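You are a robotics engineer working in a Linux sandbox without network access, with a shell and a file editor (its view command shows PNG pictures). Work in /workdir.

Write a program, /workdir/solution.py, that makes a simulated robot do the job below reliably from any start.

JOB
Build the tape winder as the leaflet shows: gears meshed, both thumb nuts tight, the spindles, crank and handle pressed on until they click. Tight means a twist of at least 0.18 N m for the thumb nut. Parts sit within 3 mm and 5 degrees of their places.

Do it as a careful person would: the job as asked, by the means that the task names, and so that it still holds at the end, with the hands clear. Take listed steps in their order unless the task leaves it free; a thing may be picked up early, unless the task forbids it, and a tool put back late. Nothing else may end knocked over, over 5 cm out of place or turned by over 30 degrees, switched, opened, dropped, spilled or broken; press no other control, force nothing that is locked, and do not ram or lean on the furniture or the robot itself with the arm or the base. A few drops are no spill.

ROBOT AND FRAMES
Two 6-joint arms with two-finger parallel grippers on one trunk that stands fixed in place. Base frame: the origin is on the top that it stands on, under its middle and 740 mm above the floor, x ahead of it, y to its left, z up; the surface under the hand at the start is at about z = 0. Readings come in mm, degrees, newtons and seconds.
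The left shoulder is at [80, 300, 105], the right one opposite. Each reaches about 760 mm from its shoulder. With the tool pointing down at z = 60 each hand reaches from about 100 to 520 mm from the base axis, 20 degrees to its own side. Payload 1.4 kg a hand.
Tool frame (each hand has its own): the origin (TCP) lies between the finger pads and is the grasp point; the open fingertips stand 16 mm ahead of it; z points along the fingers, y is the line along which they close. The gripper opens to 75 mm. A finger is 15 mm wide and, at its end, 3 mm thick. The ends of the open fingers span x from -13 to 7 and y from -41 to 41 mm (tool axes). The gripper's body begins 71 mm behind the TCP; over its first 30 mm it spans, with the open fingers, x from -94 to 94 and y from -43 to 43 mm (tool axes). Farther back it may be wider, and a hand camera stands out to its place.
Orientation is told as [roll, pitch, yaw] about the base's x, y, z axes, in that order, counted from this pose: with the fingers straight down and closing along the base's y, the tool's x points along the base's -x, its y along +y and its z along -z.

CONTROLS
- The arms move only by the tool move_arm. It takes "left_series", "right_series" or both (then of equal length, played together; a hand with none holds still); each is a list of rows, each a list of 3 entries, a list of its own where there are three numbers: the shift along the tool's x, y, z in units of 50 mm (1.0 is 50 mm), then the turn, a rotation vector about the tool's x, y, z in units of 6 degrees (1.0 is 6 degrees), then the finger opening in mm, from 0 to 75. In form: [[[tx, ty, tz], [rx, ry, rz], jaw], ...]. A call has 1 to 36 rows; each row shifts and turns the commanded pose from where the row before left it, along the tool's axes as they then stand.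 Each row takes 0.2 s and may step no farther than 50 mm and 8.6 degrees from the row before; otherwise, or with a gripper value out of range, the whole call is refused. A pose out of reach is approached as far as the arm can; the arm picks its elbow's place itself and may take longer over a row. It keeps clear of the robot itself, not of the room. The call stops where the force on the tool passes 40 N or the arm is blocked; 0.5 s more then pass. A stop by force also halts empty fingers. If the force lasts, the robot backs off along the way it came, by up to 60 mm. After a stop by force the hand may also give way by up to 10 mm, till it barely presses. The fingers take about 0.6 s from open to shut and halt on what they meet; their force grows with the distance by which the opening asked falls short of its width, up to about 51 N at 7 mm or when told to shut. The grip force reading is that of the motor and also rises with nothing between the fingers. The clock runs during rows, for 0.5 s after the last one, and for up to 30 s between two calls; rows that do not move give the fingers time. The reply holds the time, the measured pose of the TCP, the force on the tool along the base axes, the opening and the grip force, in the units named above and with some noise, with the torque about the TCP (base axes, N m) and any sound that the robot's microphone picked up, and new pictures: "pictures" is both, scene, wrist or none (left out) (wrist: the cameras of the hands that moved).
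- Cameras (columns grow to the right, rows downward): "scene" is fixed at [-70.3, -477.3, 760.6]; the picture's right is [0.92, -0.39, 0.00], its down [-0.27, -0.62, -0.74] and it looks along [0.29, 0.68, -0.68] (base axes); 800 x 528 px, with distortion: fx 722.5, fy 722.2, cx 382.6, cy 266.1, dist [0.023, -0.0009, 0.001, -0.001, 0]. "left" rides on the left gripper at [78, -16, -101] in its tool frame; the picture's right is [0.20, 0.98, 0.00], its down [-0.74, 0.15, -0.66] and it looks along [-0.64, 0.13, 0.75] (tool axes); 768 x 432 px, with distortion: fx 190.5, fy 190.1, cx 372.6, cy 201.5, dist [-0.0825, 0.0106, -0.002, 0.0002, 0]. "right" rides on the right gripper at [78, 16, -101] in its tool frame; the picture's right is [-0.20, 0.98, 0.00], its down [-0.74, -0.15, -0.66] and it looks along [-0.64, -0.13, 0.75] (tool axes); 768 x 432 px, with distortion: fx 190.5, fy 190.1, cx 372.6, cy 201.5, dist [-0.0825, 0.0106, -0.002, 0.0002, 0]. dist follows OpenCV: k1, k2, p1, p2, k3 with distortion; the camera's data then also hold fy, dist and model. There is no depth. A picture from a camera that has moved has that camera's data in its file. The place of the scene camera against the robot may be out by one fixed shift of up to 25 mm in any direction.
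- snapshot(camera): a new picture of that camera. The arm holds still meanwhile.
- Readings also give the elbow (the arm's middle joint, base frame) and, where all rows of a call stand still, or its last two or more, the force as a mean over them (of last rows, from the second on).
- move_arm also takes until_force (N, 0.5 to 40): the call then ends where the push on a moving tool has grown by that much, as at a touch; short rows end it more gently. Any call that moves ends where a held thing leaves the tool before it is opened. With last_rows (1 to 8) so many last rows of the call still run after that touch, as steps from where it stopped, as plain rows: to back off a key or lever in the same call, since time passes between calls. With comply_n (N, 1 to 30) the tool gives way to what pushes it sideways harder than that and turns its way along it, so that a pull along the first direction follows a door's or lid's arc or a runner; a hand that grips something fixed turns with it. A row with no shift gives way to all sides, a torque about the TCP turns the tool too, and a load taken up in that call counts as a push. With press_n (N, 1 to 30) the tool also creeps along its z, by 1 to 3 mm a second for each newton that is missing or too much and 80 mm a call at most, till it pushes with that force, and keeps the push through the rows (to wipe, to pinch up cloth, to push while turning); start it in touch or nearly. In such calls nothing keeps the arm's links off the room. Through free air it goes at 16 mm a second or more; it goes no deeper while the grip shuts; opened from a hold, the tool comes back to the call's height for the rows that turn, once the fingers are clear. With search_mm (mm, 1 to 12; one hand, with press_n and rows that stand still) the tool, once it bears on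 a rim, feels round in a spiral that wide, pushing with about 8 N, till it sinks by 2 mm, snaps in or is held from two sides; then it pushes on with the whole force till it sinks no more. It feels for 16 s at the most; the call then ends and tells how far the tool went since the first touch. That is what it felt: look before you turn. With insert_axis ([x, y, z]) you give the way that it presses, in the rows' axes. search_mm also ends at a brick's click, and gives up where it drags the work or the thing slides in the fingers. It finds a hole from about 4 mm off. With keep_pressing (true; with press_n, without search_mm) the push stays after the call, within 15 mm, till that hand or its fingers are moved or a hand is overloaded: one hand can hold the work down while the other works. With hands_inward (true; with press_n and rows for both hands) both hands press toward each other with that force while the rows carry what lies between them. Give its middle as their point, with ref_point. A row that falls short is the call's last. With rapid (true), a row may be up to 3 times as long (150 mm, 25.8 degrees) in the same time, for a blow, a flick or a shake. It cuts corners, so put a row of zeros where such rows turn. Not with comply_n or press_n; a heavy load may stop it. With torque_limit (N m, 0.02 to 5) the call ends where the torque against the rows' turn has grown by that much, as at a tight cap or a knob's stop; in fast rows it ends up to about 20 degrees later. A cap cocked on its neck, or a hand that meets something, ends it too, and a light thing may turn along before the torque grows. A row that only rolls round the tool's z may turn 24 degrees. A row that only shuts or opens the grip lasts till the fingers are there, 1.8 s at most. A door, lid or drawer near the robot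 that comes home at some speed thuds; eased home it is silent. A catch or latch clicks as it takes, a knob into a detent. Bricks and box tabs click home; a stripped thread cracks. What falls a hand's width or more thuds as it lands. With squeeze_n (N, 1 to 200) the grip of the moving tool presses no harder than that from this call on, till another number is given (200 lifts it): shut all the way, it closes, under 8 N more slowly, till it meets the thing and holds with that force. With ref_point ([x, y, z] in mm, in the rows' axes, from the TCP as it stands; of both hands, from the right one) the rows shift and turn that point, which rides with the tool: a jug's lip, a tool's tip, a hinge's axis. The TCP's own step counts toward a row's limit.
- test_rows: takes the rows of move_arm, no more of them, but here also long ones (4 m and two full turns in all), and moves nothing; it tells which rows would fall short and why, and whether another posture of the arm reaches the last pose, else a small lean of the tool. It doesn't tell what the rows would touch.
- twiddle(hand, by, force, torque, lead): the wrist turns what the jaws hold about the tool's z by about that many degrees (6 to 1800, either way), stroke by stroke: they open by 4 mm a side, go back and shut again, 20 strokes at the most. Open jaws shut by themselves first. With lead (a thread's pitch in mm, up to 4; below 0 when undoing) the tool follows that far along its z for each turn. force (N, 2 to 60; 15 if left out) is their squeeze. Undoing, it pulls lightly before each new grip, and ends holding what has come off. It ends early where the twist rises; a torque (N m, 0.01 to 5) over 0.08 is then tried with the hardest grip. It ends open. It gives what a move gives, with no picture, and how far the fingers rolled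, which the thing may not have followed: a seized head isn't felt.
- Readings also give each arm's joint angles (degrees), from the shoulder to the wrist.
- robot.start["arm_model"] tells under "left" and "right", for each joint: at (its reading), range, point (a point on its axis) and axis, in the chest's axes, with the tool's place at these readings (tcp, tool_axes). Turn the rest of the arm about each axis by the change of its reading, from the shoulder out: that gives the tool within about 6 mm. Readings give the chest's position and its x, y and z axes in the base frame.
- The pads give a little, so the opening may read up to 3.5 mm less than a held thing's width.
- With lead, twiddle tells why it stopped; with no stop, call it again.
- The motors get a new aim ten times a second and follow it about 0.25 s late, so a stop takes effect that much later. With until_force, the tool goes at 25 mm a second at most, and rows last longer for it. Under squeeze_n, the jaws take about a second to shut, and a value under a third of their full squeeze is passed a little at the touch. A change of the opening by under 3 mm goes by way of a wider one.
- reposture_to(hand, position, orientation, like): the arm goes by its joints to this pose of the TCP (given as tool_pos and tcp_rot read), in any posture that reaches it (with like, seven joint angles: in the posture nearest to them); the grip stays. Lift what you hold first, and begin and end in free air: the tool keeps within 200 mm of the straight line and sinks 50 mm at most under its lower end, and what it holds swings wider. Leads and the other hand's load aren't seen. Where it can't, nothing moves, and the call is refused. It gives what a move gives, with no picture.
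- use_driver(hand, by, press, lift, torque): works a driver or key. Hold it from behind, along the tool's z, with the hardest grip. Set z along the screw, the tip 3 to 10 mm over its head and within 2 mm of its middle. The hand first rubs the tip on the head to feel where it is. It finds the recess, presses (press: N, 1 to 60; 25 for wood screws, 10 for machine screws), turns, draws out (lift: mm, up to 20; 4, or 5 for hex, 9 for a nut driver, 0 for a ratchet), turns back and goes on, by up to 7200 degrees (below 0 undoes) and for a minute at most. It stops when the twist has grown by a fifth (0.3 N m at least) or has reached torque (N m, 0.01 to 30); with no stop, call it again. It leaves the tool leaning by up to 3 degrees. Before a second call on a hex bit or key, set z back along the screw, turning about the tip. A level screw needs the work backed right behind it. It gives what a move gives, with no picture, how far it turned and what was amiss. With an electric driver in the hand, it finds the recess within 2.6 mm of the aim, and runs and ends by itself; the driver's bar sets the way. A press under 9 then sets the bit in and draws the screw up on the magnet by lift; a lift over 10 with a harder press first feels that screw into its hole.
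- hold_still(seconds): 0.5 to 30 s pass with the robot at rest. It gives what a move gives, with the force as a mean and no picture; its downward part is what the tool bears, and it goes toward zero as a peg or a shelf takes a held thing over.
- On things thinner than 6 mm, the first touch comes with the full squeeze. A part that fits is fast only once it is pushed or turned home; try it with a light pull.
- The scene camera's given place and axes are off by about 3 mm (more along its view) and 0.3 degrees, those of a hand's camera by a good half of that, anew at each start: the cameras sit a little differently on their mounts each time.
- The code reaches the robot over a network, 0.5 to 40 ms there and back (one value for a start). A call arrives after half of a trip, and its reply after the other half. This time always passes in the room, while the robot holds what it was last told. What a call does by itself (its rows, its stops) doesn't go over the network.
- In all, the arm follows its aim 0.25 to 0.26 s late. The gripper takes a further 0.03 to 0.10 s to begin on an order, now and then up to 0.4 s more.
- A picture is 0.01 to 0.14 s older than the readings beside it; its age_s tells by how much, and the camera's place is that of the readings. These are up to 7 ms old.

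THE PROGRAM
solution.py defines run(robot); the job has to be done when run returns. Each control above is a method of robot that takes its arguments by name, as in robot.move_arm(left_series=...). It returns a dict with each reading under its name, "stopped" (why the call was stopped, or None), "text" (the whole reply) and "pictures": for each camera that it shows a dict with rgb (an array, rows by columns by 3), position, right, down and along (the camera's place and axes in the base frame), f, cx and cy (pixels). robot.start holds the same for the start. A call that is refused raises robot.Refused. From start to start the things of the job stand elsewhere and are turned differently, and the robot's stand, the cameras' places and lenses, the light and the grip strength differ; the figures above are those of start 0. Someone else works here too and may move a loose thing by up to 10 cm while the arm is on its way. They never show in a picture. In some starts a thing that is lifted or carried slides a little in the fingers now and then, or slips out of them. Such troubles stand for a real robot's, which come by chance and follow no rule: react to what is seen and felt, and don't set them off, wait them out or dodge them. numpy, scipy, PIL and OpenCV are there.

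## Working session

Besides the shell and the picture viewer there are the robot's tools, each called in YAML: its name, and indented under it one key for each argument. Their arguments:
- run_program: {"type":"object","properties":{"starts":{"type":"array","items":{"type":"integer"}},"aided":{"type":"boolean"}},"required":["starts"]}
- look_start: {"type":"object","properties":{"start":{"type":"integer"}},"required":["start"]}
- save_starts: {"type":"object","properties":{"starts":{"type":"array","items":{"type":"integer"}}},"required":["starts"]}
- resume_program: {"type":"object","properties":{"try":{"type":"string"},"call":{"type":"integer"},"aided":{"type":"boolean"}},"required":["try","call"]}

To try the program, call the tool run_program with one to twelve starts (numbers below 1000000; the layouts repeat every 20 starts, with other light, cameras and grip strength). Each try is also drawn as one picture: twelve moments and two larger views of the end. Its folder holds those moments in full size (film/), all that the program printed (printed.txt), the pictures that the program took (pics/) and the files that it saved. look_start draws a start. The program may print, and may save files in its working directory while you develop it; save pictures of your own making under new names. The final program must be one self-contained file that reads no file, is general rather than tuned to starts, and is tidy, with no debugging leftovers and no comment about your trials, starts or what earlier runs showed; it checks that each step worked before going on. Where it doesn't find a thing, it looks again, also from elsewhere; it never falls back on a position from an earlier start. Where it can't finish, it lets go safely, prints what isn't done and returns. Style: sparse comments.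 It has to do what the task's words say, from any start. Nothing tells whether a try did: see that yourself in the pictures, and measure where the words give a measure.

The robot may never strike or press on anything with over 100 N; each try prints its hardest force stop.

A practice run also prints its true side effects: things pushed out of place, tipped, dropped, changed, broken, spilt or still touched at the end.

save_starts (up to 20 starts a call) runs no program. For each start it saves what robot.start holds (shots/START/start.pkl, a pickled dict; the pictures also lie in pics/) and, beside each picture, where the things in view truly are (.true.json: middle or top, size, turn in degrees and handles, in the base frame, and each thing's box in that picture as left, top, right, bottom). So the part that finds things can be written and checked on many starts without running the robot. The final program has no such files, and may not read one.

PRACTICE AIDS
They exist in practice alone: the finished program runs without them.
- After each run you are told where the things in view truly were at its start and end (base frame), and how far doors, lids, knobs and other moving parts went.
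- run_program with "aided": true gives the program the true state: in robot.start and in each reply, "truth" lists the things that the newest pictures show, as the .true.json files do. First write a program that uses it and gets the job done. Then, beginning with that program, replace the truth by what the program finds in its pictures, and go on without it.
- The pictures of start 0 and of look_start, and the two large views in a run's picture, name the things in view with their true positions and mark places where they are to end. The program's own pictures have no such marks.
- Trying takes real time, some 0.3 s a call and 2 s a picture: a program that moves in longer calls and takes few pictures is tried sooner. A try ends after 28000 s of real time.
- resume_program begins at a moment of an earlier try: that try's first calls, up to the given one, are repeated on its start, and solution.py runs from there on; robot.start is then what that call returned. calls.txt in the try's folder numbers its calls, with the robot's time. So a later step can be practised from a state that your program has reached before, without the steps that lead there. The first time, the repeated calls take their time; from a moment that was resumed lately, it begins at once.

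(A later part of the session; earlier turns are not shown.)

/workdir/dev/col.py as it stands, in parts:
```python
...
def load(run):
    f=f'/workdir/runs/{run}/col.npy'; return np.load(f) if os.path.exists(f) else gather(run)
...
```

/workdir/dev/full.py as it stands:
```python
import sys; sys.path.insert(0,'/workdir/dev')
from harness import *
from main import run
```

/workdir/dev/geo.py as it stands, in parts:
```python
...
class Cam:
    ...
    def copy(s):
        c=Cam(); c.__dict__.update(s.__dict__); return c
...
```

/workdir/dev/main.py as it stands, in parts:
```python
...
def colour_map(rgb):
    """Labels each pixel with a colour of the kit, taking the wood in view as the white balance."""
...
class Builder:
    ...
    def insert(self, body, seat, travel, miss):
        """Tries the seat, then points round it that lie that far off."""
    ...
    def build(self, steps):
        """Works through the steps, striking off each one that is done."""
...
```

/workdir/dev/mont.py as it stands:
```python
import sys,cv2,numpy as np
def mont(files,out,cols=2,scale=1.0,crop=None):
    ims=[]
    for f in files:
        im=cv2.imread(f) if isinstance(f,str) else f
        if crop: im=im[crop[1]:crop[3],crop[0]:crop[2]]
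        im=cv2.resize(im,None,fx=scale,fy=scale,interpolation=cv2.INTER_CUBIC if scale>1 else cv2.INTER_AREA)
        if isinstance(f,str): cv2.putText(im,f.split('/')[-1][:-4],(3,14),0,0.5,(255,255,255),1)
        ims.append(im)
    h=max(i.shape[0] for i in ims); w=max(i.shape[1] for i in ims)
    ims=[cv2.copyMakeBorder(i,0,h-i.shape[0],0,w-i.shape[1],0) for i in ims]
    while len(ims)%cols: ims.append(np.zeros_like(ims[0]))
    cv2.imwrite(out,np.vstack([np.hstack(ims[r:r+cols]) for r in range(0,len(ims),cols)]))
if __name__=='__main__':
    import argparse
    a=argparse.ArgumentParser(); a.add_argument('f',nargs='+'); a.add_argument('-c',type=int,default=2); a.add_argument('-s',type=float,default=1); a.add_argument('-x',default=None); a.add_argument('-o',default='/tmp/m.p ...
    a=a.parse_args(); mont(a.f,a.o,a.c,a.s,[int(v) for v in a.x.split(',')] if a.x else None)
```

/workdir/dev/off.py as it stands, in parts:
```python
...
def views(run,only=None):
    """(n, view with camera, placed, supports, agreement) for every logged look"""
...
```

```bash
cd /workdir && python3 - <<'E'
import glob,cv2,numpy as np
d='runs/030_start107/'
a=[cv2.resize(cv2.imread(d+p),(640,400)) for p in ('pics/000_scene.png','pics/000_right.png','pics/000_left.png')]
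fs=sorted(glob.glob(d+'pics/*left.png'))
b=[cv2.resize(cv2.imread(p),(640,400)) for p in (sorted(glob.glob(d+'film/*'))[-1],fs[len(fs)//2],fs[-1])]
cv2.imwrite('/tmp/m.png',np.vstack([np.hstack(a),np.hstack(b)]))
print([int(np.median(cv2.imread(f)[:260])) for f in fs])
import os
for r in sorted(glob.glob('runs/0*'),key=lambda r:int(r.split('start')[1]))+glob.glob('shots/*'):
    out=[]
    for c in ('left','right','scene'):
        p=f'{r}/pics/000_{c}.png'
        if os.path.exists(p):
            im=cv2.imread(p); out.append((int(np.median(im[:260,:,1])),round(float((im[:260].min(2)>245).mean()),2)))
    if out and (out[0][0]>200 or out[0][0]<110 or out[1][0]>215 or '107' in r): print(r,out)
E
```

```text
[255, 255, 255, 255, 254, 255, 254, 254, 255, 254, 255, 255, 255, 254, 255, 254, 254, 255, 255, 255, 254, 254, 255, 255, 255, 255, 254, 255, 255, 254, 254, 255, 255, 254, 254, 254, 255, 254, 255, 254, 254, 255, 255, 254, 255, 255, 255, 255, 254, 254, 255, 255, 255, 255, 254, 255, 255, 254, 254, 255, 255, 254, 254, 254, 255, 254, 255, 254, 254, 255, 255, 254, 255, 255, 255, 255, 254, 254, 255, 255, 255, 255, 254, 255, 255, 254, 254, 255, 255, 254, 254, 254, 255, 254, 255, 254, 254, 255, 255, 254, 255, 255, 255, 255, 254, 254, 255, 255, 255, 255, 254, 255, 255, 254, 254, 255, 255, 254, 254, 254, 255, 254, 255, 254, 254, 255, 255, 254, 255, 255, 255, 255, 254, 254, 255, 255, 255, 255, 254, 255, 255, 254, 254, 255, 255, 254, 254]
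runs/030_start107 [(255, 0.92), (112, 0.0), (112, 0.0)]
runs/030_start114 [(203, 0.03), (125, 0.0), (134, 0.02)]
```

look_start:
  start: 107

```text
time: 0.0
left_tool_pos: [398.1, 294.9, 112.5]
left_tcp_rot: [-0.4, 0.7, 0.0]
left_force: [0.6, -0.2, -0.1]
left_torque: [0.0, 0.0, 0.0]
left_grip_width: 75.1
left_grasp_force: 0.2
left_joint angles: [0.6, 25.3, 0.0, 76.4, 78.9, 89.6, 0.6]
left_elbow: [193.8, 299.8, 341.5]
right_tool_pos: [397.8, -295.9, 119.3]
right_tcp_rot: [0.3, 1.7, -0.2]
right_force: [-0.3, 0.1, -0.5]
right_torque: [0.02, -0.03, 0.0]
right_grip_width: 75.1
right_grasp_force: 0.0
right_joint angles: [0.5, 26.3, 0.0, 73.7, 81.6, 89.7, 0.7]
right_elbow: [198.9, -298.7, 341.4]
chest position: [-0.2, 0.1, 105.1]
chest axes: [[1.0, 0.0, 0.0], [0.0, 1.0, 0.0], [0.0, 0.0, 1.0]]
pictures: runs/031_start107/pics/000_scene.png, runs/031_start107/pics/000_right.png, runs/031_start107/pics/000_left.png
```

View /tmp/m.png

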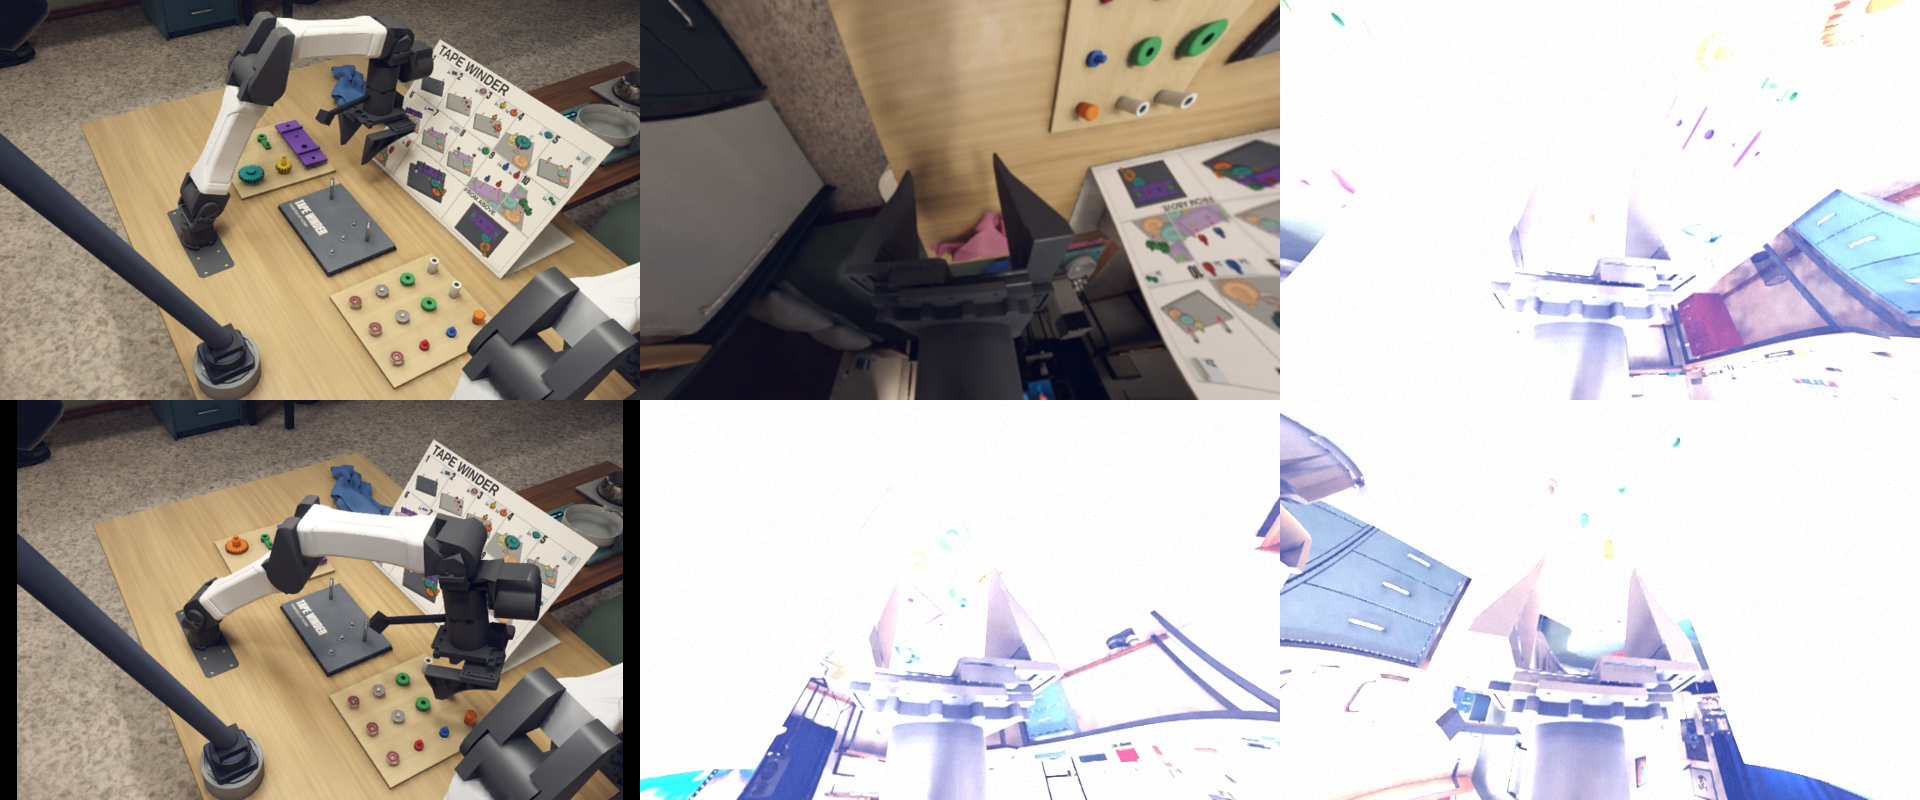

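View /workdir/runs/031_start107/pics/000_left.png

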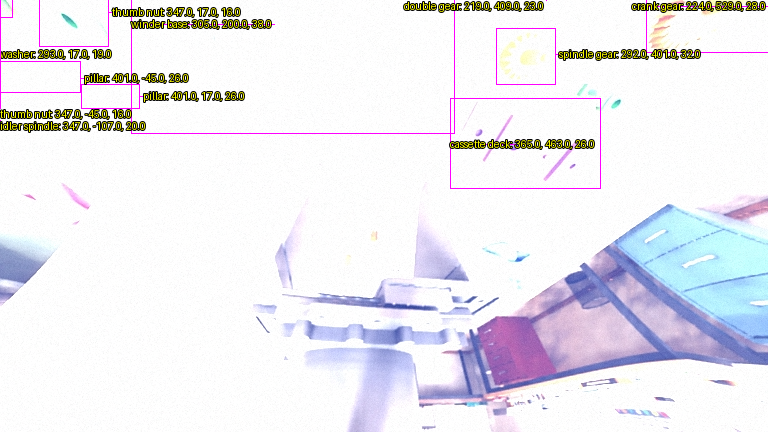

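save_starts:
  starts: [200,201,202,203,204,205,206,207,208,209,210,211,212,213,214,215,216,217,218,219]

```text
shots/200: start.pkl, pics/000_scene.true.json, pics/000_right.true.json, pics/000_left.true.json
shots/201: start.pkl, pics/000_scene.true.json, pics/000_right.true.json, pics/000_left.true.json
shots/202: start.pkl, pics/000_scene.true.json, pics/000_right.true.json, pics/000_left.true.json
shots/203: start.pkl, pics/000_scene.true.json, pics/000_right.true.json, pics/000_left.true.json
shots/204: start.pkl, pics/000_scene.true.json, pics/000_right.true.json, pics/000_left.true.json
shots/205: start.pkl, pics/000_scene.true.json, pics/000_right.true.json, pics/000_left.true.json
shots/206: start.pkl, pics/000_scene.true.json, pics/000_right.true.json, pics/000_left.true.json
shots/207: start.pkl, pics/000_scene.true.json, pics/000_right.true.json, pics/000_left.true.json
shots/208: start.pkl, pics/000_scene.true.json, pics/000_right.true.json, pics/000_left.true.json
shots/209: start.pkl, pics/000_scene.true.json, pics/000_right.true.json, pics/000_left.true.json
shots/210: start.pkl, pics/000_scene.true.json, pics/000_right.true.json, pics/000_left.true.json
shots/211: start.pkl, pics/000_scene.true.json, pics/000_right.true.json, pics/000_left.true.json
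shots/212: start.pkl, pics/000_scene.true.json, pics/000_right.true.json, pics/000_left.true.json
shots/213: start.pkl, pics/000_scene.true.json, pics/000_right.true.json, pics/000_left.true.json
shots/214: start.pkl, pics/000_scene.true.json, pics/000_right.true.json, pics/000_left.true.json
shots/215: start.pkl, pics/000_scene.true.json, pics/000_right.true.json, pics/000_left.true.json
shots/216: start.pkl, pics/000_scene.true.json, pics/000_right.true.json, pics/000_left.true.json
shots/217: start.pkl, pics/000_scene.true.json, pics/000_right.true.json, pics/000_left.true.json
shots/218: start.pkl, pics/000_scene.true.json, pics/000_right.true.json, pics/000_left.true.json
shots/219: start.pkl, pics/000_scene.true.json, pics/000_right.true.json, pics/000_left.true.json
```

save_starts:
  starts: [220,221,222,223,224,225,226,227,228,229,230,231,232,233,234,235,236,237,238,239]

```text
shots/220: start.pkl, pics/000_scene.true.json, pics/000_right.true.json, pics/000_left.true.json
shots/221: start.pkl, pics/000_scene.true.json, pics/000_right.true.json, pics/000_left.true.json
shots/222: start.pkl, pics/000_scene.true.json, pics/000_right.true.json, pics/000_left.true.json
shots/223: start.pkl, pics/000_scene.true.json, pics/000_right.true.json, pics/000_left.true.json
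shots/224: start.pkl, pics/000_scene.true.json, pics/000_right.true.json, pics/000_left.true.json
shots/225: start.pkl, pics/000_scene.true.json, pics/000_right.true.json, pics/000_left.true.json
shots/226: start.pkl, pics/000_scene.true.json, pics/000_right.true.json, pics/000_left.true.json
shots/227: start.pkl, pics/000_scene.true.json, pics/000_right.true.json, pics/000_left.true.json
shots/228: start.pkl, pics/000_scene.true.json, pics/000_right.true.json, pics/000_left.true.json
shots/229: start.pkl, pics/000_scene.true.json, pics/000_right.true.json, pics/000_left.true.json
shots/230: start.pkl, pics/000_scene.true.json, pics/000_right.true.json, pics/000_left.true.json
shots/231: start.pkl, pics/000_scene.true.json, pics/000_right.true.json, pics/000_left.true.json
shots/232: start.pkl, pics/000_scene.true.json, pics/000_right.true.json, pics/000_left.true.json
shots/233: start.pkl, pics/000_scene.true.json, pics/000_right.true.json, pics/000_left.true.json
shots/234: start.pkl, pics/000_scene.true.json, pics/000_right.true.json, pics/000_left.true.json
shots/235: start.pkl, pics/000_scene.true.json, pics/000_right.true.json, pics/000_left.true.json
shots/236: start.pkl, pics/000_scene.true.json, pics/000_right.true.json, pics/000_left.true.json
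shots/237: start.pkl, pics/000_scene.true.json, pics/000_right.true.json, pics/000_left.true.json
shots/238: start.pkl, pics/000_scene.true.json, pics/000_right.true.json, pics/000_left.true.json
shots/239: start.pkl, pics/000_scene.true.json, pics/000_right.true.json, pics/000_left.true.json
```

save_starts:
  starts: [240,241,242,243,244,245,246,247,248,249,250,251,252,253,254,255,256,257,258,259]

```text
shots/240: start.pkl, pics/000_scene.true.json, pics/000_right.true.json, pics/000_left.true.json
shots/241: start.pkl, pics/000_scene.true.json, pics/000_right.true.json, pics/000_left.true.json
shots/242: start.pkl, pics/000_scene.true.json, pics/000_right.true.json, pics/000_left.true.json
shots/243: start.pkl, pics/000_scene.true.json, pics/000_right.true.json, pics/000_left.true.json
shots/244: start.pkl, pics/000_scene.true.json, pics/000_right.true.json, pics/000_left.true.json
shots/245: start.pkl, pics/000_scene.true.json, pics/000_right.true.json, pics/000_left.true.json
shots/246: start.pkl, pics/000_scene.true.json, pics/000_right.true.json, pics/000_left.true.json
shots/247: start.pkl, pics/000_scene.true.json, pics/000_right.true.json, pics/000_left.true.json
shots/248: start.pkl, pics/000_scene.true.json, pics/000_right.true.json, pics/000_left.true.json
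shots/249: start.pkl, pics/000_scene.true.json, pics/000_right.true.json, pics/000_left.true.json
shots/250: start.pkl, pics/000_scene.true.json, pics/000_right.true.json, pics/000_left.true.json
shots/251: start.pkl, pics/000_scene.true.json, pics/000_right.true.json, pics/000_left.true.json
shots/252: start.pkl, pics/000_scene.true.json, pics/000_right.true.json, pics/000_left.true.json
shots/253: start.pkl, pics/000_scene.true.json, pics/000_right.true.json, pics/000_left.true.json
shots/254: start.pkl, pics/000_scene.true.json, pics/000_right.true.json, pics/000_left.true.json
shots/255: start.pkl, pics/000_scene.true.json, pics/000_right.true.json, pics/000_left.true.json
shots/256: start.pkl, pics/000_scene.true.json, pics/000_right.true.json, pics/000_left.true.json
shots/257: start.pkl, pics/000_scene.true.json, pics/000_right.true.json, pics/000_left.true.json
shots/258: start.pkl, pics/000_scene.true.json, pics/000_right.true.json, pics/000_left.true.json
shots/259: start.pkl, pics/000_scene.true.json, pics/000_right.true.json, pics/000_left.true.json
```

save_starts:
  starts: [27,127,147,167,187,267,287,307,327,347,367,387,407,427,447,467,487,507,527,547]

```text
shots/27: start.pkl, pics/000_scene.true.json, pics/000_right.true.json, pics/000_left.true.json
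shots/127: start.pkl, pics/000_scene.true.json, pics/000_right.true.json, pics/000_left.true.json
shots/147: start.pkl, pics/000_scene.true.json, pics/000_right.true.json, pics/000_left.true.json
shots/167: start.pkl, pics/000_scene.true.json, pics/000_right.true.json, pics/000_left.true.json
shots/187: start.pkl, pics/000_scene.true.json, pics/000_right.true.json, pics/000_left.true.json
shots/267: start.pkl, pics/000_scene.true.json, pics/000_right.true.json, pics/000_left.true.json
shots/287: start.pkl, pics/000_scene.true.json, pics/000_right.true.json, pics/000_left.true.json
shots/307: start.pkl, pics/000_scene.true.json, pics/000_right.true.json, pics/000_left.true.json
shots/327: start.pkl, pics/000_scene.true.json, pics/000_right.true.json, pics/000_left.true.json
shots/347: start.pkl, pics/000_scene.true.json, pics/000_right.true.json, pics/000_left.true.json
shots/367: start.pkl, pics/000_scene.true.json, pics/000_right.true.json, pics/000_left.true.json
shots/387: start.pkl, pics/000_scene.true.json, pics/000_right.true.json, pics/000_left.true.json
shots/407: start.pkl, pics/000_scene.true.json, pics/000_right.true.json, pics/000_left.true.json
shots/427: start.pkl, pics/000_scene.true.json, pics/000_right.true.json, pics/000_left.true.json
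shots/447: start.pkl, pics/000_scene.true.json, pics/000_right.true.json, pics/000_left.true.json
shots/467: start.pkl, pics/000_scene.true.json, pics/000_right.true.json, pics/000_left.true.json
shots/487: start.pkl, pics/000_scene.true.json, pics/000_right.true.json, pics/000_left.true.json
shots/507: start.pkl, pics/000_scene.true.json, pics/000_right.true.json, pics/000_left.true.json
shots/527: start.pkl, pics/000_scene.true.json, pics/000_right.true.json, pics/000_left.true.json
shots/547: start.pkl, pics/000_scene.true.json, pics/000_right.true.json, pics/000_left.true.json
```

```bash
cd /workdir && cat > dev/expo.py <<'E'
import glob,cv2,numpy as np,os
R={}
for r in glob.glob('runs/0*')+glob.glob('shots/*'):
    s=int(r.split('start')[1]) if 'start' in r else int(r.split('/')[1])
    if s in R or not os.path.exists(f'{r}/pics/000_right.png') or r.startswith('runs/031'): continue
    o=[]
    for c in ('left','right','scene'):
        im=cv2.imread(f'{r}/pics/000_{c}.png')
        o+=[np.median(im[:260,:,1]),(im[:260].max(2)>250).mean()]
    R[s]=(o,r)
print(len(R))
A=np.array([v[0] for v in R.values()]); S=np.array(list(R))
for j,n in enumerate(('L med','L sat','R med','R sat','S med','S sat')):
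    o=np.argsort(A[:,j]); print(n,'low',[(int(S[i]),round(float(A[i,j]),2)) for i in o[:5]] if j%2==0 else '','high',[(int(S[i]),round(float(A[i,j]),2)) for i in o[-7:]],'median',np.median(A[:,j]))
E
python3 dev/expo.py
```

```text
179
L med low [(229, 110.0), (250, 114.0), (213, 116.0), (232, 116.0), (41, 117.0)] high [(95, 180.0), (147, 181.0), (225, 182.0), (108, 193.0), (217, 194.0), (114, 203.0), (107, 255.0)] median 147.0
L sat low  high [(111, 0.06), (225, 0.12), (205, 0.13), (217, 0.15), (108, 0.3), (114, 0.36), (107, 0.88)] median 0.00023036858974358974
R med low [(20, 67.0), (16, 71.0), (58, 77.0), (236, 84.0), (40716, 85.0)] high [(45, 133.0), (78, 134.0), (214, 135.0), (230, 139.0), (167, 139.0), (147, 143.0), (65, 146.0)] median 108.0
R sat low  high [(9, 0.1), (217, 0.12), (77, 0.14), (214, 0.17), (78, 0.2), (230, 0.21), (167, 0.24)] median 0.0
S med low [(108, 32.0), (212, 36.0), (58, 37.0), (24, 37.0), (69, 38.0)] high [(45, 148.0), (74, 150.0), (55, 151.0), (239, 151.0), (230, 154.0), (103, 154.0), (187, 163.0)] median 88.0
S sat low  high [(77, 0.09), (92, 0.1), (79, 0.11), (250, 0.12), (90, 0.13), (307, 0.14), (47, 0.19)] median 0.003682692307692308
```

```bash
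cd /workdir && grep -l "not in the fingers" runs/*/printed.txt | tr '\n' ' '; python3 - <<'E'
import sys; sys.path.insert(0,'dev')
import glob,cv2,numpy as np,build
M=build.load()
pal=np.array([(205,172,118),(128,128,128),(255,0,0),(255,128,0),(255,255,0),(0,200,0),(0,200,200),(0,0,255),(160,0,255),(0,0,0)],'u1')
fs=sorted(glob.glob('runs/030_start108/pics/*left.png'))[-3:]
rows=[]
for f in fs:
    im=cv2.imread(f); lab=pal[M.colour_map(im[...,::-1].copy())][...,::-1]
    rows.append(np.vstack([cv2.resize(a[:262,200:520],None,fx=2,fy=2,interpolation=cv2.INTER_NEAREST) for a in (im,lab)]))
cv2.imwrite('/tmp/m.png',np.hstack(rows))
E
```

```text
(no output)
```

View /tmp/m.png

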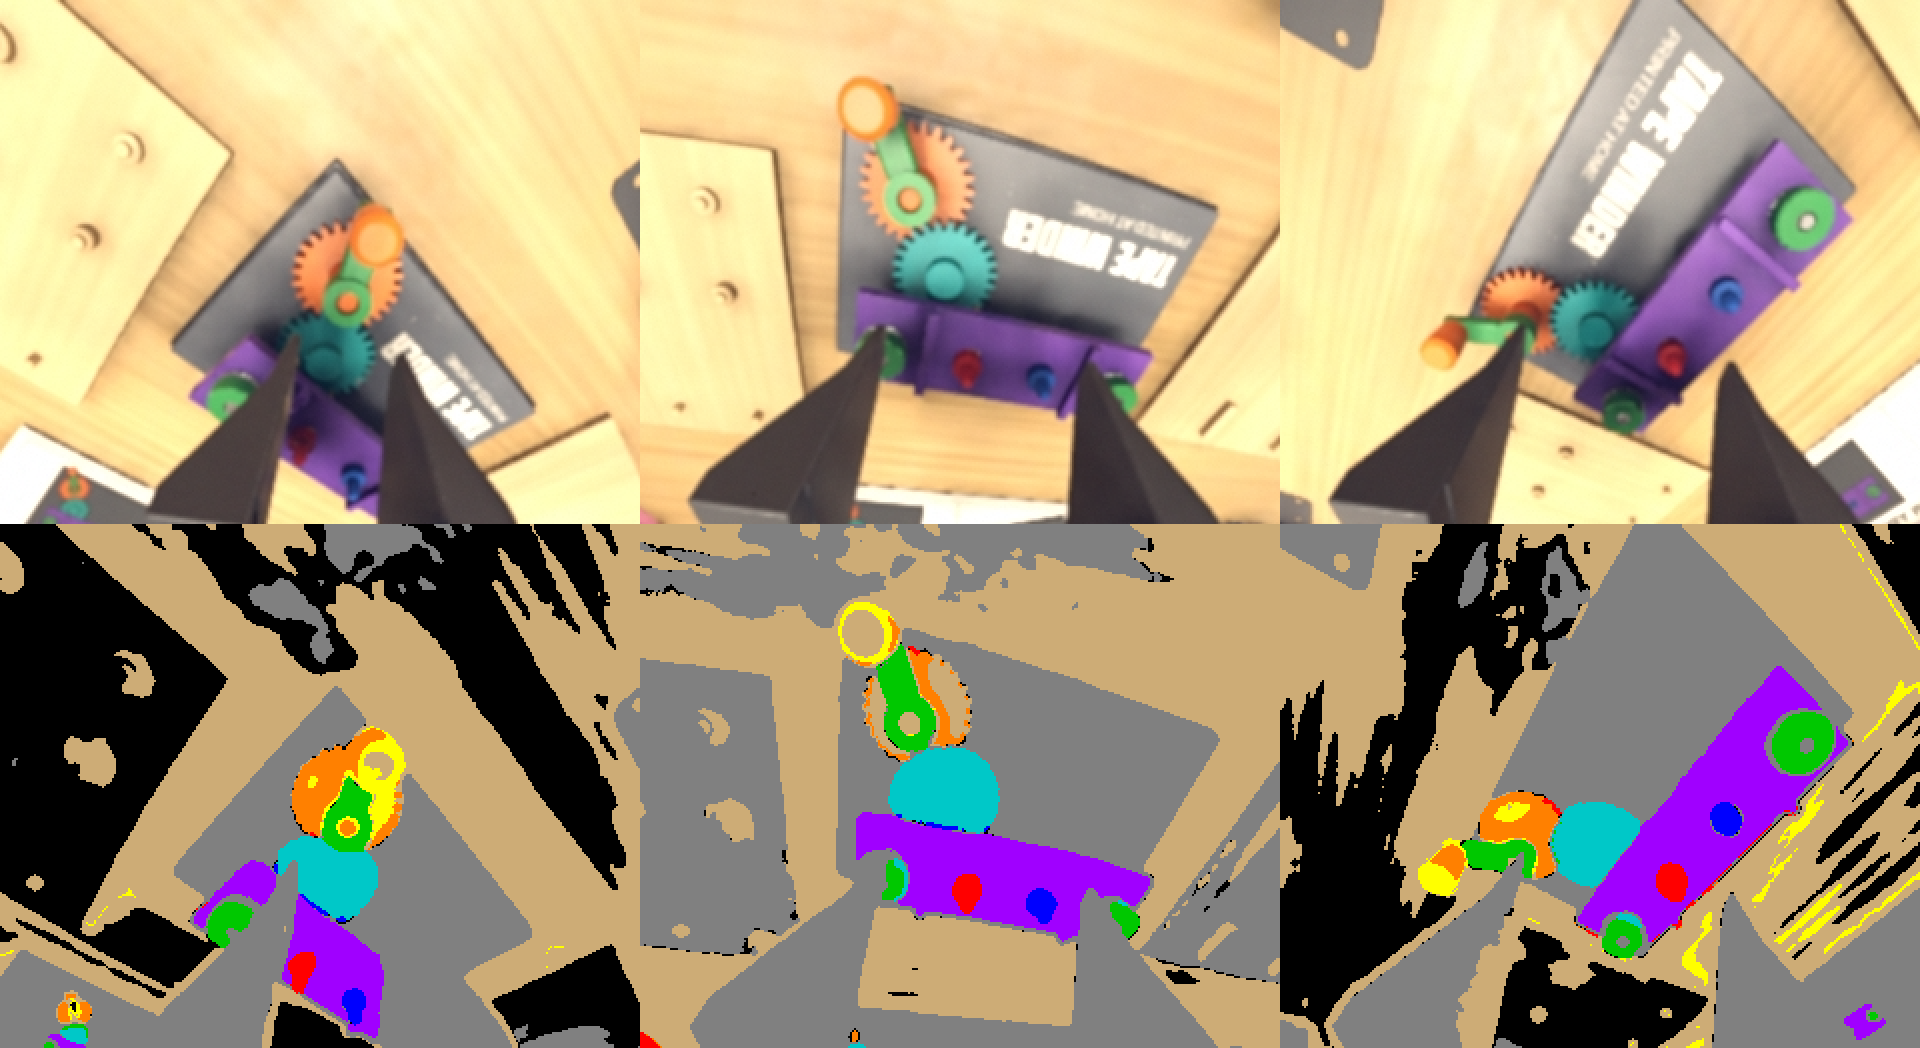

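```bash
cd /workdir && python3 - <<'E'
import sys; sys.path.insert(0,'dev')
import glob,cv2,numpy as np
def wood(rgb):
    x = rgb[:260:3, ::3].reshape(-1, 3) + 1.
    warm, cool = np.log(x[:, 0] / x[:, 1]), np.log(x[:, 2] / x[:, 1])
    woody = (x[:, 1] > 60) & (x[:, 0] < 254) & (warm > 0) & (warm < .45) & (cool < -.15) & (cool > -.8)
    return np.median(x[woody],0),woody.mean()
fs=sorted(glob.glob('runs/030_start108/pics/*left.png'))[-3:]
for f,ps in zip(fs,[[(377,238),(315,280),(390,285),(500,150),(100,200),(300,60)],[(865,105),(843,100),(950,170),(900,40),(700,260),(1100,100)],[(1440,352),(1450,335),(1510,290),(1400,150),(1850,300)]]):
    im=cv2.imread(f)[...,::-1]; print(wood(im),[tuple(int(v) for v in im[y//2,200+(x%640)//2]) for x,y in ps])
for s in ('030_start108','030_start114','030_start111','029_start95','029_start102'):
    W=np.array([wood(cv2.imread(f)[...,::-1])[0] for f in sorted(glob.glob(f'runs/{s}/pics/*left.png'))[::4]])
    print(s,W[:,1].min(),W[:,1].max(),np.percentile(W[:,0]/W[:,1],[0,50,100]).round(2),np.percentile(W[:,2]/W[:,1],[0,50,100]).round(2))
E
```

```text
(array([199., 162., 121.]), np.float64(0.1294450431034483)) [(255, 195, 115), (254, 145, 85), (255, 176, 103), (255, 248, 178), (255, 242, 173), (254, 238, 182)]
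(array([232., 185., 125.]), np.float64(0.1843121408045977)) [(255, 225, 163), (254, 185, 97), (255, 203, 141), (255, 223, 169), (255, 239, 171), (254, 211, 150)]
(array([188., 157., 121.]), np.float64(0.14058010057471265)) [(255, 214, 113), (201, 89, 47), (255, 187, 111), (254, 236, 169), (255, 248, 168)]
030_start108 133.0 195.0 [1.23 1.24 1.26] [0.66 0.68 0.81]
030_start114 187.0 206.0 [1.16 1.18 1.2 ] [0.72 0.74 0.76]
030_start111 167.0 201.0 [1.14 1.16 1.18] [0.72 0.74 0.75]
029_start95 173.0 205.0 [1.13 1.14 1.16] [0.7  0.71 0.72]
029_start102 136.0 164.0 [1.23 1.25 1.27] [0.68 0.7  0.71]
```

```bash
cd /workdir && cp solution.py dev/solution_030.py && rm -rf dev/src_030 && cp -r src dev/src_030 && cp dev/full.py solution.py
```

```text
(no output)
```

run_program:
  starts: [217,225,205,147,229,250]
  aided: false

```text
start 217: the program ran to its end; ended at 1139 s after 403 calls; force stops 0; side effects: none; picture: runs/036_start217/film.png
truly, at the start (base frame, mm): winder base middle [305.0, 200.0, 38.0], turned -90.0 degrees; ball bearing middle [239.0, 17.0, 19.0], turned -90.0 degrees; ball bearing middle [239.0, -45.0, 19.0], turned -90.0 degrees; ball bearing middle [239.0, -107.0, 19.0], turned -90.0 degrees; crank gear middle [244.0, 516.0, 28.0], turned -90.0 degrees; double gear middle [243.0, 396.0, 23.0], turned -90.0 degrees; spindle gear middle [316.0, 390.0, 32.0], turned -90.0 degrees; cassette deck middle [387.0, 455.0, 26.0], turned -90.0 degrees; pillar middle [401.0, 17.0, 26.0], turned -90.0 degrees; washer middle [293.0, 17.0, 19.0], turned -90.0 degrees; pillar middle [401.0, -45.0, 26.0], turned -90.0 degrees; washer middle [293.0, -45.0, 19.0], turned -90.0 degrees; thumb nut middle [347.0, 17.0, 16.0],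 turned -90.0 degrees; thumb nut middle [347.0, -45.0, 16.0], turned -90.0 degrees; drive spindle middle [293.0, -107.0, 20.0], turned -90.0 degrees; idler spindle middle [347.0, -107.0, 20.0], turned -90.0 degrees
truly, at the end (base frame, mm): winder base middle [305.0, 200.0, 38.0], turned -90.0 degrees; crank gear middle [262.0, 135.0, 37.0], turned 1.0 degrees; double gear middle [298.0, 159.0, 32.0], turned -15.0 degrees; cassette deck middle [335.0, 201.0, 58.0], turned -90.0 degrees; washer middle [335.0, 133.0, 59.0], turned -133.0 degrees; washer middle [335.0, 268.0, 59.0], turned -125.0 degrees; thumb nut middle [335.0, 132.0, 67.0], turned -154.0 degrees; thumb nut middle [335.0, 268.0, 67.0], turned 126.0 degrees; drive spindle middle [336.0, 179.0, 69.0], turned 12.0 degrees; idler spindle middle [335.0, 222.0, 69.0], turned -116.0 degrees; crank arm middle [248.0, 128.0, 56.0], turned -150.0 degrees; crank handle middle [232.0, 118.0, 68.0], turned 59.0 degrees; pink record cloth middle [634.0, -244.0, 15.0]; winder parts board middle [321.0, -45.0, 11.0], turned -90.0 degrees; leaflet middle [593.0, 224.0, 133.0], turned -90.0 degrees; gear board middle [312.0, 455.0, 9.0], turned -90.0 degrees
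thumb nut: tightened with 0.36 N m
thumb nut: tightened with 0.31 N m
Not seen in place at the end: handle.

start 225: the program ran to its end; ended at 1075 s after 387 calls; force stops 0; side effects: none; picture: runs/036_start225/film.png
truly, at the start (base frame, mm): winder base middle [305.0, 200.0, 38.0], turned -90.0 degrees; ball bearing middle [239.0, 17.0, 19.0], turned -90.0 degrees; ball bearing middle [239.0, -45.0, 19.0], turned -90.0 degrees; ball bearing middle [239.0, -107.0, 19.0], turned -90.0 degrees; crank gear middle [252.0, 525.0, 28.0], turned -98.0 degrees; double gear middle [234.0, 406.0, 23.0], turned -98.0 degrees; spindle gear middle [306.0, 391.0, 32.0], turned -98.0 degrees; cassette deck middle [385.0, 445.0, 26.0], turned -98.0 degrees; pillar middle [401.0, 17.0, 26.0], turned -90.0 degrees; washer middle [293.0, 17.0, 19.0], turned -90.0 degrees; pillar middle [401.0, -45.0, 26.0], turned -90.0 degrees; washer middle [293.0, -45.0, 19.0], turned -90.0 degrees; thumb nut middle [347.0, 17.0, 16.0], turned -90.0 degrees; thumb nut middle [347.0, -45.0, 16.0], turned -90.0 degrees; drive spindle middle [293.0, -107.0, 20.0], turned -90.0 degrees; idler spindle middle [347.0, -107.0, 20.0], turned -90.0 degrees
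truly, at the end (base frame, mm): winder base middle [305.0, 200.0, 38.0], turned -90.0 degrees; crank gear middle [261.0, 136.0, 37.0], turned -2.0 degrees; double gear middle [298.0, 159.0, 32.0], turned -34.0 degrees; cassette deck middle [335.0, 200.0, 58.0], turned -91.0 degrees; pillar middle [335.0, 132.0, 33.0], turned 0.0 degrees; washer middle [334.0, 132.0, 59.0], turned -136.0 degrees; thumb nut middle [335.0, 132.0, 67.0], turned -153.0 degrees; thumb nut middle [335.0, 268.0, 67.0], turned -90.0 degrees; drive spindle middle [335.0, 178.0, 69.0], turned 23.0 degrees; idler spindle middle [335.0, 221.0, 69.0], turned -115.0 degrees; crank arm middle [247.0, 128.0, 56.0], turned -151.0 degrees; crank handle middle [230.0, 119.0, 67.0], turned -143.0 degrees; pink record cloth middle [634.0, -244.0, 15.0]; winder parts board middle [322.0, -45.0, 11.0], turned -90.0 degrees; gear board middle [310.0, 456.0, 9.0], turned -98.0 degrees; leaflet middle [584.0, 233.0, 133.0], turned -86.0 degrees
spindle gear: it is not where it was
thumb nut: tightened with 0.42 N m
thumb nut: tightened with 0.33 N m
The tape winder is built.

start 205: the program ran to its end; ended at 1172 s after 429 calls; force stops 0; side effects: none; picture: runs/036_start205/film.png
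truly, at the start (base frame, mm): winder base middle [305.0, 200.0, 38.0], turned -90.0 degrees; ball bearing middle [239.0, 17.0, 19.0], turned -90.0 degrees; ball bearing middle [239.0, -45.0, 19.0], turned -90.0 degrees; ball bearing middle [239.0, -107.0, 19.0], turned -90.0 degrees; crank gear middle [252.0, 525.0, 28.0], turned -98.0 degrees; double gear middle [234.0, 406.0, 23.0], turned -98.0 degrees; spindle gear middle [306.0, 391.0, 32.0], turned -98.0 degrees; cassette deck middle [385.0, 445.0, 26.0], turned -98.0 degrees; pillar middle [401.0, 17.0, 26.0], turned -90.0 degrees; washer middle [293.0, 17.0, 19.0], turned -90.0 degrees; pillar middle [401.0, -45.0, 26.0], turned -90.0 degrees; washer middle [293.0, -45.0, 19.0], turned -90.0 degrees; thumb nut middle [347.0, 17.0, 16.0], turned -90.0 degrees; thumb nut middle [347.0, -45.0, 16.0], turned -90.0 degrees; drive spindle middle [293.0, -107.0, 20.0], turned -90.0 degrees; idler spindle middle [347.0, -107.0, 20.0], turned -90.0 degrees
truly, at the end (base frame, mm): winder base middle [305.0, 200.0, 38.0], turned -90.0 degrees; crank gear middle [262.0, 136.0, 37.0], turned 0.0 degrees; double gear middle [299.0, 158.0, 32.0], turned -38.0 degrees; cassette deck middle [335.0, 200.0, 58.0], turned -90.0 degrees; pillar middle [335.0, 132.0, 33.0], turned -1.0 degrees; washer middle [335.0, 132.0, 59.0], turned -136.0 degrees; washer middle [336.0, 268.0, 59.0], turned -121.0 degrees; thumb nut middle [335.0, 132.0, 67.0], turned -153.0 degrees; thumb nut middle [335.0, 268.0, 67.0], turned -74.0 degrees; drive spindle middle [336.0, 179.0, 69.0], turned -32.0 degrees; idler spindle middle [336.0, 222.0, 69.0], turned -115.0 degrees; crank arm middle [248.0, 128.0, 56.0], turned -150.0 degrees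; crank handle middle [231.0, 118.0, 67.0], turned -143.0 degrees; pink record cloth middle [634.0, -244.0, 15.0]; winder parts board middle [320.0, -44.0, 11.0], turned -90.0 degrees; leaflet middle [584.0, 233.0, 133.0], turned -86.0 degrees
thumb nut: tightened with 0.37 N m
thumb nut: tightened with 0.34 N m
drive spindle: it does not go on
The tape winder is built.

start 147: the program ran to its end; ended at 1215 s after 442 calls; force stops 0; side effects: none; picture: runs/036_start147/film.png
truly, at the start (base frame, mm): winder base middle [305.0, 200.0, 38.0], turned -90.0 degrees; ball bearing middle [239.0, 17.0, 19.0], turned -90.0 degrees; ball bearing middle [239.0, -45.0, 19.0], turned -90.0 degrees; ball bearing middle [239.0, -107.0, 19.0], turned -90.0 degrees; crank gear middle [224.0, 529.0, 28.0], turned -92.0 degrees; double gear middle [219.0, 409.0, 23.0], turned -92.0 degrees; spindle gear middle [292.0, 401.0, 32.0], turned -92.0 degrees; cassette deck middle [365.0, 463.0, 26.0], turned -92.0 degrees; pillar middle [401.0, 17.0, 26.0], turned -90.0 degrees; washer middle [293.0, 17.0, 19.0], turned -90.0 degrees; pillar middle [401.0, -45.0, 26.0], turned -90.0 degrees; washer middle [293.0, -45.0, 19.0], turned -90.0 degrees; thumb nut middle [347.0, 17.0, 16.0], turned -90.0 degrees; thumb nut middle [347.0, -45.0, 16.0], turned -90.0 degrees; drive spindle middle [293.0, -107.0, 20.0], turned -90.0 degrees; idler spindle middle [347.0, -107.0, 20.0], turned -90.0 degrees
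truly, at the end (base frame, mm): winder base middle [305.0, 200.0, 38.0], turned -90.0 degrees; crank gear middle [261.0, 136.0, 37.0], turned -22.0 degrees; double gear middle [298.0, 159.0, 32.0], turned -71.0 degrees; cassette deck middle [335.0, 201.0, 58.0], turned -90.0 degrees; pillar middle [335.0, 133.0, 33.0], turned -1.0 degrees; washer middle [335.0, 133.0, 59.0], turned -131.0 degrees; thumb nut middle [335.0, 132.0, 67.0], turned -151.0 degrees; thumb nut middle [335.0, 268.0, 67.0], turned 125.0 degrees; drive spindle middle [336.0, 178.0, 69.0], turned 14.0 degrees; idler spindle middle [335.0, 222.0, 69.0], turned -115.0 degrees; crank arm middle [248.0, 128.0, 56.0], turned -150.0 degrees; crank handle middle [231.0, 119.0, 67.0], turned 57.0 degrees; pink record cloth middle [634.0, -244.0, 15.0]; winder parts board middle [321.0, -44.0, 11.0], turned -90.0 degrees; leaflet middle [591.0, 161.0, 133.0], turned -88.0 degrees; gear board middle [290.0, 466.0, 9.0], turned -92.0 degrees
bearing: it does not go on
washer: it does not go on
thumb nut: tightened with 0.37 N m
thumb nut: tightened with 0.32 N m
crank: it does not go on
The tape winder is built.

start 229: the program ran to its end; ended at 436 s after 134 calls; force stops 0; side effects: none; picture: runs/036_start229/film.png
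truly, at the start (base frame, mm): winder base middle [273.0, 186.0, 38.0], turned -90.0 degrees; ball bearing middle [237.0, 8.0, 19.0], turned -90.0 degrees; ball bearing middle [237.0, -54.0, 19.0], turned -90.0 degrees; ball bearing middle [238.0, -116.0, 19.0], turned -90.0 degrees; crank gear middle [260.0, 544.0, 28.0], turned -103.0 degrees; double gear middle [233.0, 427.0, 23.0], turned -103.0 degrees; spindle gear middle [303.0, 405.0, 32.0], turned -103.0 degrees; cassette deck middle [385.0, 453.0, 26.0], turned -103.0 degrees; pillar middle [399.0, 9.0, 26.0], turned -90.0 degrees; washer middle [291.0, 8.0, 19.0], turned -90.0 degrees; pillar middle [399.0, -53.0, 26.0], turned -90.0 degrees; washer middle [291.0, -54.0, 19.0], turned -90.0 degrees; thumb nut middle [345.0, 9.0, 16.0], turned -90.0 degrees; thumb nut middle [345.0, -53.0, 16.0], turned -90.0 degrees; drive spindle middle [292.0, -116.0, 20.0], turned -90.0 degrees; idler spindle middle [346.0, -115.0, 20.0], turned -90.0 degrees
truly, at the end (base frame, mm): winder base middle [273.0, 186.0, 38.0], turned -90.0 degrees; crank gear middle [229.0, 122.0, 37.0], turned 155.0 degrees; double gear middle [267.0, 143.0, 32.0], turned -141.0 degrees; spindle gear middle [304.0, 164.0, 41.0], turned -138.0 degrees; cassette deck middle [385.0, 453.0, 26.0], turned -103.0 degrees; pillar middle [400.0, 9.0, 26.0], turned -88.0 degrees; washer middle [291.0, 9.0, 19.0], turned -90.0 degrees; pillar middle [400.0, -53.0, 26.0], turned -90.0 degrees; washer middle [292.0, -53.0, 19.0], turned -90.0 degrees; thumb nut middle [345.0, 9.0, 16.0], turned -90.0 degrees; thumb nut middle [346.0, -53.0, 16.0], turned -90.0 degrees; drive spindle middle [292.0, -115.0, 20.0], turned -90.0 degrees; idler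 spindle middle [346.0, -115.0, 20.0], turned -90.0 degrees; crank arm middle [328.0, 513.0, 19.0], turned -103.0 degrees; crank handle middle [400.0, -115.0, 22.0], turned -90.0 degrees; winder parts board middle [319.0, -53.0, 11.0], turned -90.0 degrees
pillar: it is not where it was
pillar: it is not where it was
pillar: it is not where it was
pillar: it is not where it was
pillar: it is not where it was
pillar: it is not where it was
pillar: it is not where it was
pillar: it is not where it was
pillar: it is not where it was
pillar: it is not where it was
Stopped: the pillar is not in place. Not done: pillar, pillar, deck, washer, washer, thumb nut, thumb nut, idler spindle, drive spindle, crank, handle.

start 250: the program ran to its end; ended at 1127 s after 406 calls; force stops 0; side effects: none; picture: runs/036_start250/film.png
truly, at the start (base frame, mm): winder base middle [305.0, 200.0, 38.0], turned -90.0 degrees; ball bearing middle [239.0, 17.0, 19.0], turned -90.0 degrees; ball bearing middle [239.0, -45.0, 19.0], turned -90.0 degrees; ball bearing middle [239.0, -107.0, 19.0], turned -90.0 degrees; crank gear middle [237.0, 532.0, 28.0], turned -101.0 degrees; double gear middle [214.0, 415.0, 23.0], turned -101.0 degrees; spindle gear middle [285.0, 396.0, 32.0], turned -101.0 degrees; cassette deck middle [366.0, 446.0, 26.0], turned -101.0 degrees; pillar middle [401.0, 17.0, 26.0], turned -90.0 degrees; washer middle [293.0, 17.0, 19.0], turned -90.0 degrees; pillar middle [401.0, -45.0, 26.0], turned -90.0 degrees; washer middle [293.0, -45.0, 19.0], turned -90.0 degrees; thumb nut middle [347.0, 17.0, 16.0], turned -90.0 degrees; thumb nut middle [347.0, -45.0, 16.0], turned -90.0 degrees; drive spindle middle [293.0, -107.0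, 20.0], turned -90.0 degrees; idler spindle middle [347.0, -107.0, 20.0], turned -90.0 degrees
truly, at the end (base frame, mm): winder base middle [306.0, 200.0, 38.0], turned -90.0 degrees; crank gear middle [262.0, 136.0, 37.0], turned -34.0 degrees; double gear middle [299.0, 159.0, 32.0], turned -100.0 degrees; cassette deck middle [336.0, 201.0, 58.0], turned -90.0 degrees; pillar middle [335.0, 133.0, 33.0], turned -162.0 degrees; washer middle [336.0, 132.0, 59.0], turned -140.0 degrees; thumb nut middle [335.0, 132.0, 67.0], turned -155.0 degrees; thumb nut middle [336.0, 268.0, 67.0], turned 121.0 degrees; drive spindle middle [336.0, 178.0, 69.0], turned 2.0 degrees; idler spindle middle [336.0, 222.0, 69.0], turned -115.0 degrees; crank arm middle [248.0, 129.0, 56.0], turned -151.0 degrees; crank handle middle [231.0, 119.0, 67.0], turned 58.0 degrees; pink record cloth middle [634.0, -244.0, 15.0]; winder parts board middle [320.0, -45.0, 11.0], turned -90.0 degrees; leaflet middle [592.0, 223.0, 133.0], turned -86.0 degrees; gear board middle [292.0, 461.0, 9.0], turned -101.0 degrees
double gear: it is not where it was
thumb nut: tightened with 0.35 N m
thumb nut: tightened with 0.35 N m
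The tape winder is built.
```

```bash
cd /workdir && grep -n -A32 "== placed double gear" runs/036_start229/log.txt | cut -c1-170; cat dev/ovs.py | head -30
```

```text
177:== placed double gear call 85 t=247.3 real=298
178-grip pillar 2.53 -120.63 0.0 [ 46.32  40.63  68.61  70.76  90.   -74.31]
179-   pic86 nu [-1.13  0.42 -0.04] pilla14:0.4/0.0
180-  above [ 0.02 -0.22  0.01] 0.37 None
181-TROUBLE pillar it is not where it was
182-found pillar 0.67 [389.34  16.22   6.77] 0.01 [np.float64(0.86)]
183-   pic89 nu [-1.24 -0.02 -0.52] 
184-grip pillar 2.54 -120.79 0.0 [ 46.45  41.27  68.21  70.52  90.   -74.34]
185-   pic90 nu [-0.58  0.44 -0.36] 
186-  above [-0.44  1.38  1.42] 0.68 0.62
187-   pic91 nu [-0.57 -0.   -0.05] pilla14:0.4/0.0 idler15:0.5/1.0
188-  above [-0.02 -0.02 -0.  ] 0.36 None
189-TROUBLE pillar it is not where it was
190-found pillar 0.61 [389.51  15.29   5.96] 0.01 [np.float64(0.82)]
191-   pic94 nu [-1.09  0.11 -0.68] 
192-grip pillar 2.54 -120.87 0.0 [ 46.51  41.55  68.01  70.44  90.   -74.35]
193-   pic95 nu [-0.24 -0.1  -0.03] 
194-  above [0.55 0.91 0.6 ] 0.78 0.53
195-   pic96 nu [-0.38  0.13 -0.16] pilla14:0.3/0.0 idler15:0.5/1.0
196-  above [-0.03 -0.03 -0.06] 0.26 None
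197-TROUBLE pillar it is not where it was
198-found pillar 0.66 [389.02  15.93   7.05] 0.01 [np.float64(0.82)]
199-   pic99 nu [-0.85  0.14 -0.47] 
200-grip pillar 2.54 -120.82 0.0 [ 46.48  41.22  68.22  70.56  90.   -74.34]
201-   pic100 nu [-0.37 -0.   -0.03] 
202-  above [ 1.34 -0.22 -1.14] 0.83 0.68
203-   pic101 nu [-0.36 -0.07 -0.07] pilla14:0.2/0.0
204-  above [-0.01 -0.01 -0.01] 0.22 None
205-TROUBLE pillar it is not where it was
206-found pillar 0.69 [388.85  16.83   7.85] 0.01 [np.float64(0.89)]
207-   pic104 nu [-0.79 -0.   -0.42] 
208-grip pillar 2.54 -120.73 0.0 [ 46.41  40.88  68.47  70.65  90.   -74.32]
209-   pic105 nu [-0.13 -0.32 -0.02] 
import sys; sys.path.insert(0,'/workdir/dev')
from off import *
from main import *
def crop(v,pl,box=(290,100,470,260),z=3.5,use=FINE,only=None):
    x0,y0,x1,y1=box; g=(v.rgb[y0:y1,x0:x1,::-1]/255.)**.7*255
    im=cv2.resize(np.ascontiguousarray(g.astype('u1')),None,fx=z,fy=z,interpolation=cv2.INTER_CUBIC)
    for o in pl:
        if only and o.kind not in only: continue
        e=v.edges(o,pl,use,1.2)
        if e is None: continue
        u=v.project(at(pl[o],e[0])); ok=(np.abs(((e[1]-u)*e[2]).sum(1))<.7)&(e[3]>.2)
        for p,k in zip((u-[x0,y0]+.5)*z-.5,ok): cv2.circle(im,tuple(p.round().astype(int)),1,(255,255,0) if k else (255,0,255),-1)
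    cv2.putText(im,f'{v.run[-3:]}:{v.n}',(4,16),0,.55,(0,255,255),1); return im
if __name__=='__main__':
    import argparse; P=argparse.ArgumentParser(); P.add_argument('what',nargs='+'); P.add_argument('-b',default='290,100,470,260'); P.add_argument('-z',type=float,default=2.5); P.add_argument('-c',type=int,default=3); A=P.parse_args(); ims=[]
    for wh in A.what:
        run,ns=wh.split(':'); ns=[int(n) for n in ns.split(',')]
        for v,pl,su,ag in views(run,ns): ims.append(crop(v,pl,tuple(map(int,A.b.split(','))),A.z))
    mont(ims,'/tmp/m.png',A.c)
```

```bash
cd /workdir && cat > dev/labs.py <<'E'
import sys; sys.path.insert(0,'/workdir/dev')
from off import *
from main import *
pal=np.array([(205,172,118),(128,128,128),(255,0,0),(255,128,0),(255,255,0),(0,200,0),(0,200,200),(0,0,255),(160,0,255),(0,0,0)],'u1')
cols=[]
for wh in sys.argv[1:]:
    run,ns=wh.split(':')
    for v,pl,su,ag in views(run,[int(n) for n in ns.split(',')]):
        cols.append(np.vstack([cv2.resize(a[100:250,280:440,::-1],None,fx=2.5,fy=2.5,interpolation=cv2.INTER_NEAREST) for a in (((v.rgb/255.)**.6*255).astype('u1'),pal[v.labels])]))
cv2.imwrite('/tmp/m.png',np.hstack(cols))
E
python3 dev/labs.py 036_start229:86,89,90,91
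```

```text
(no output)
```

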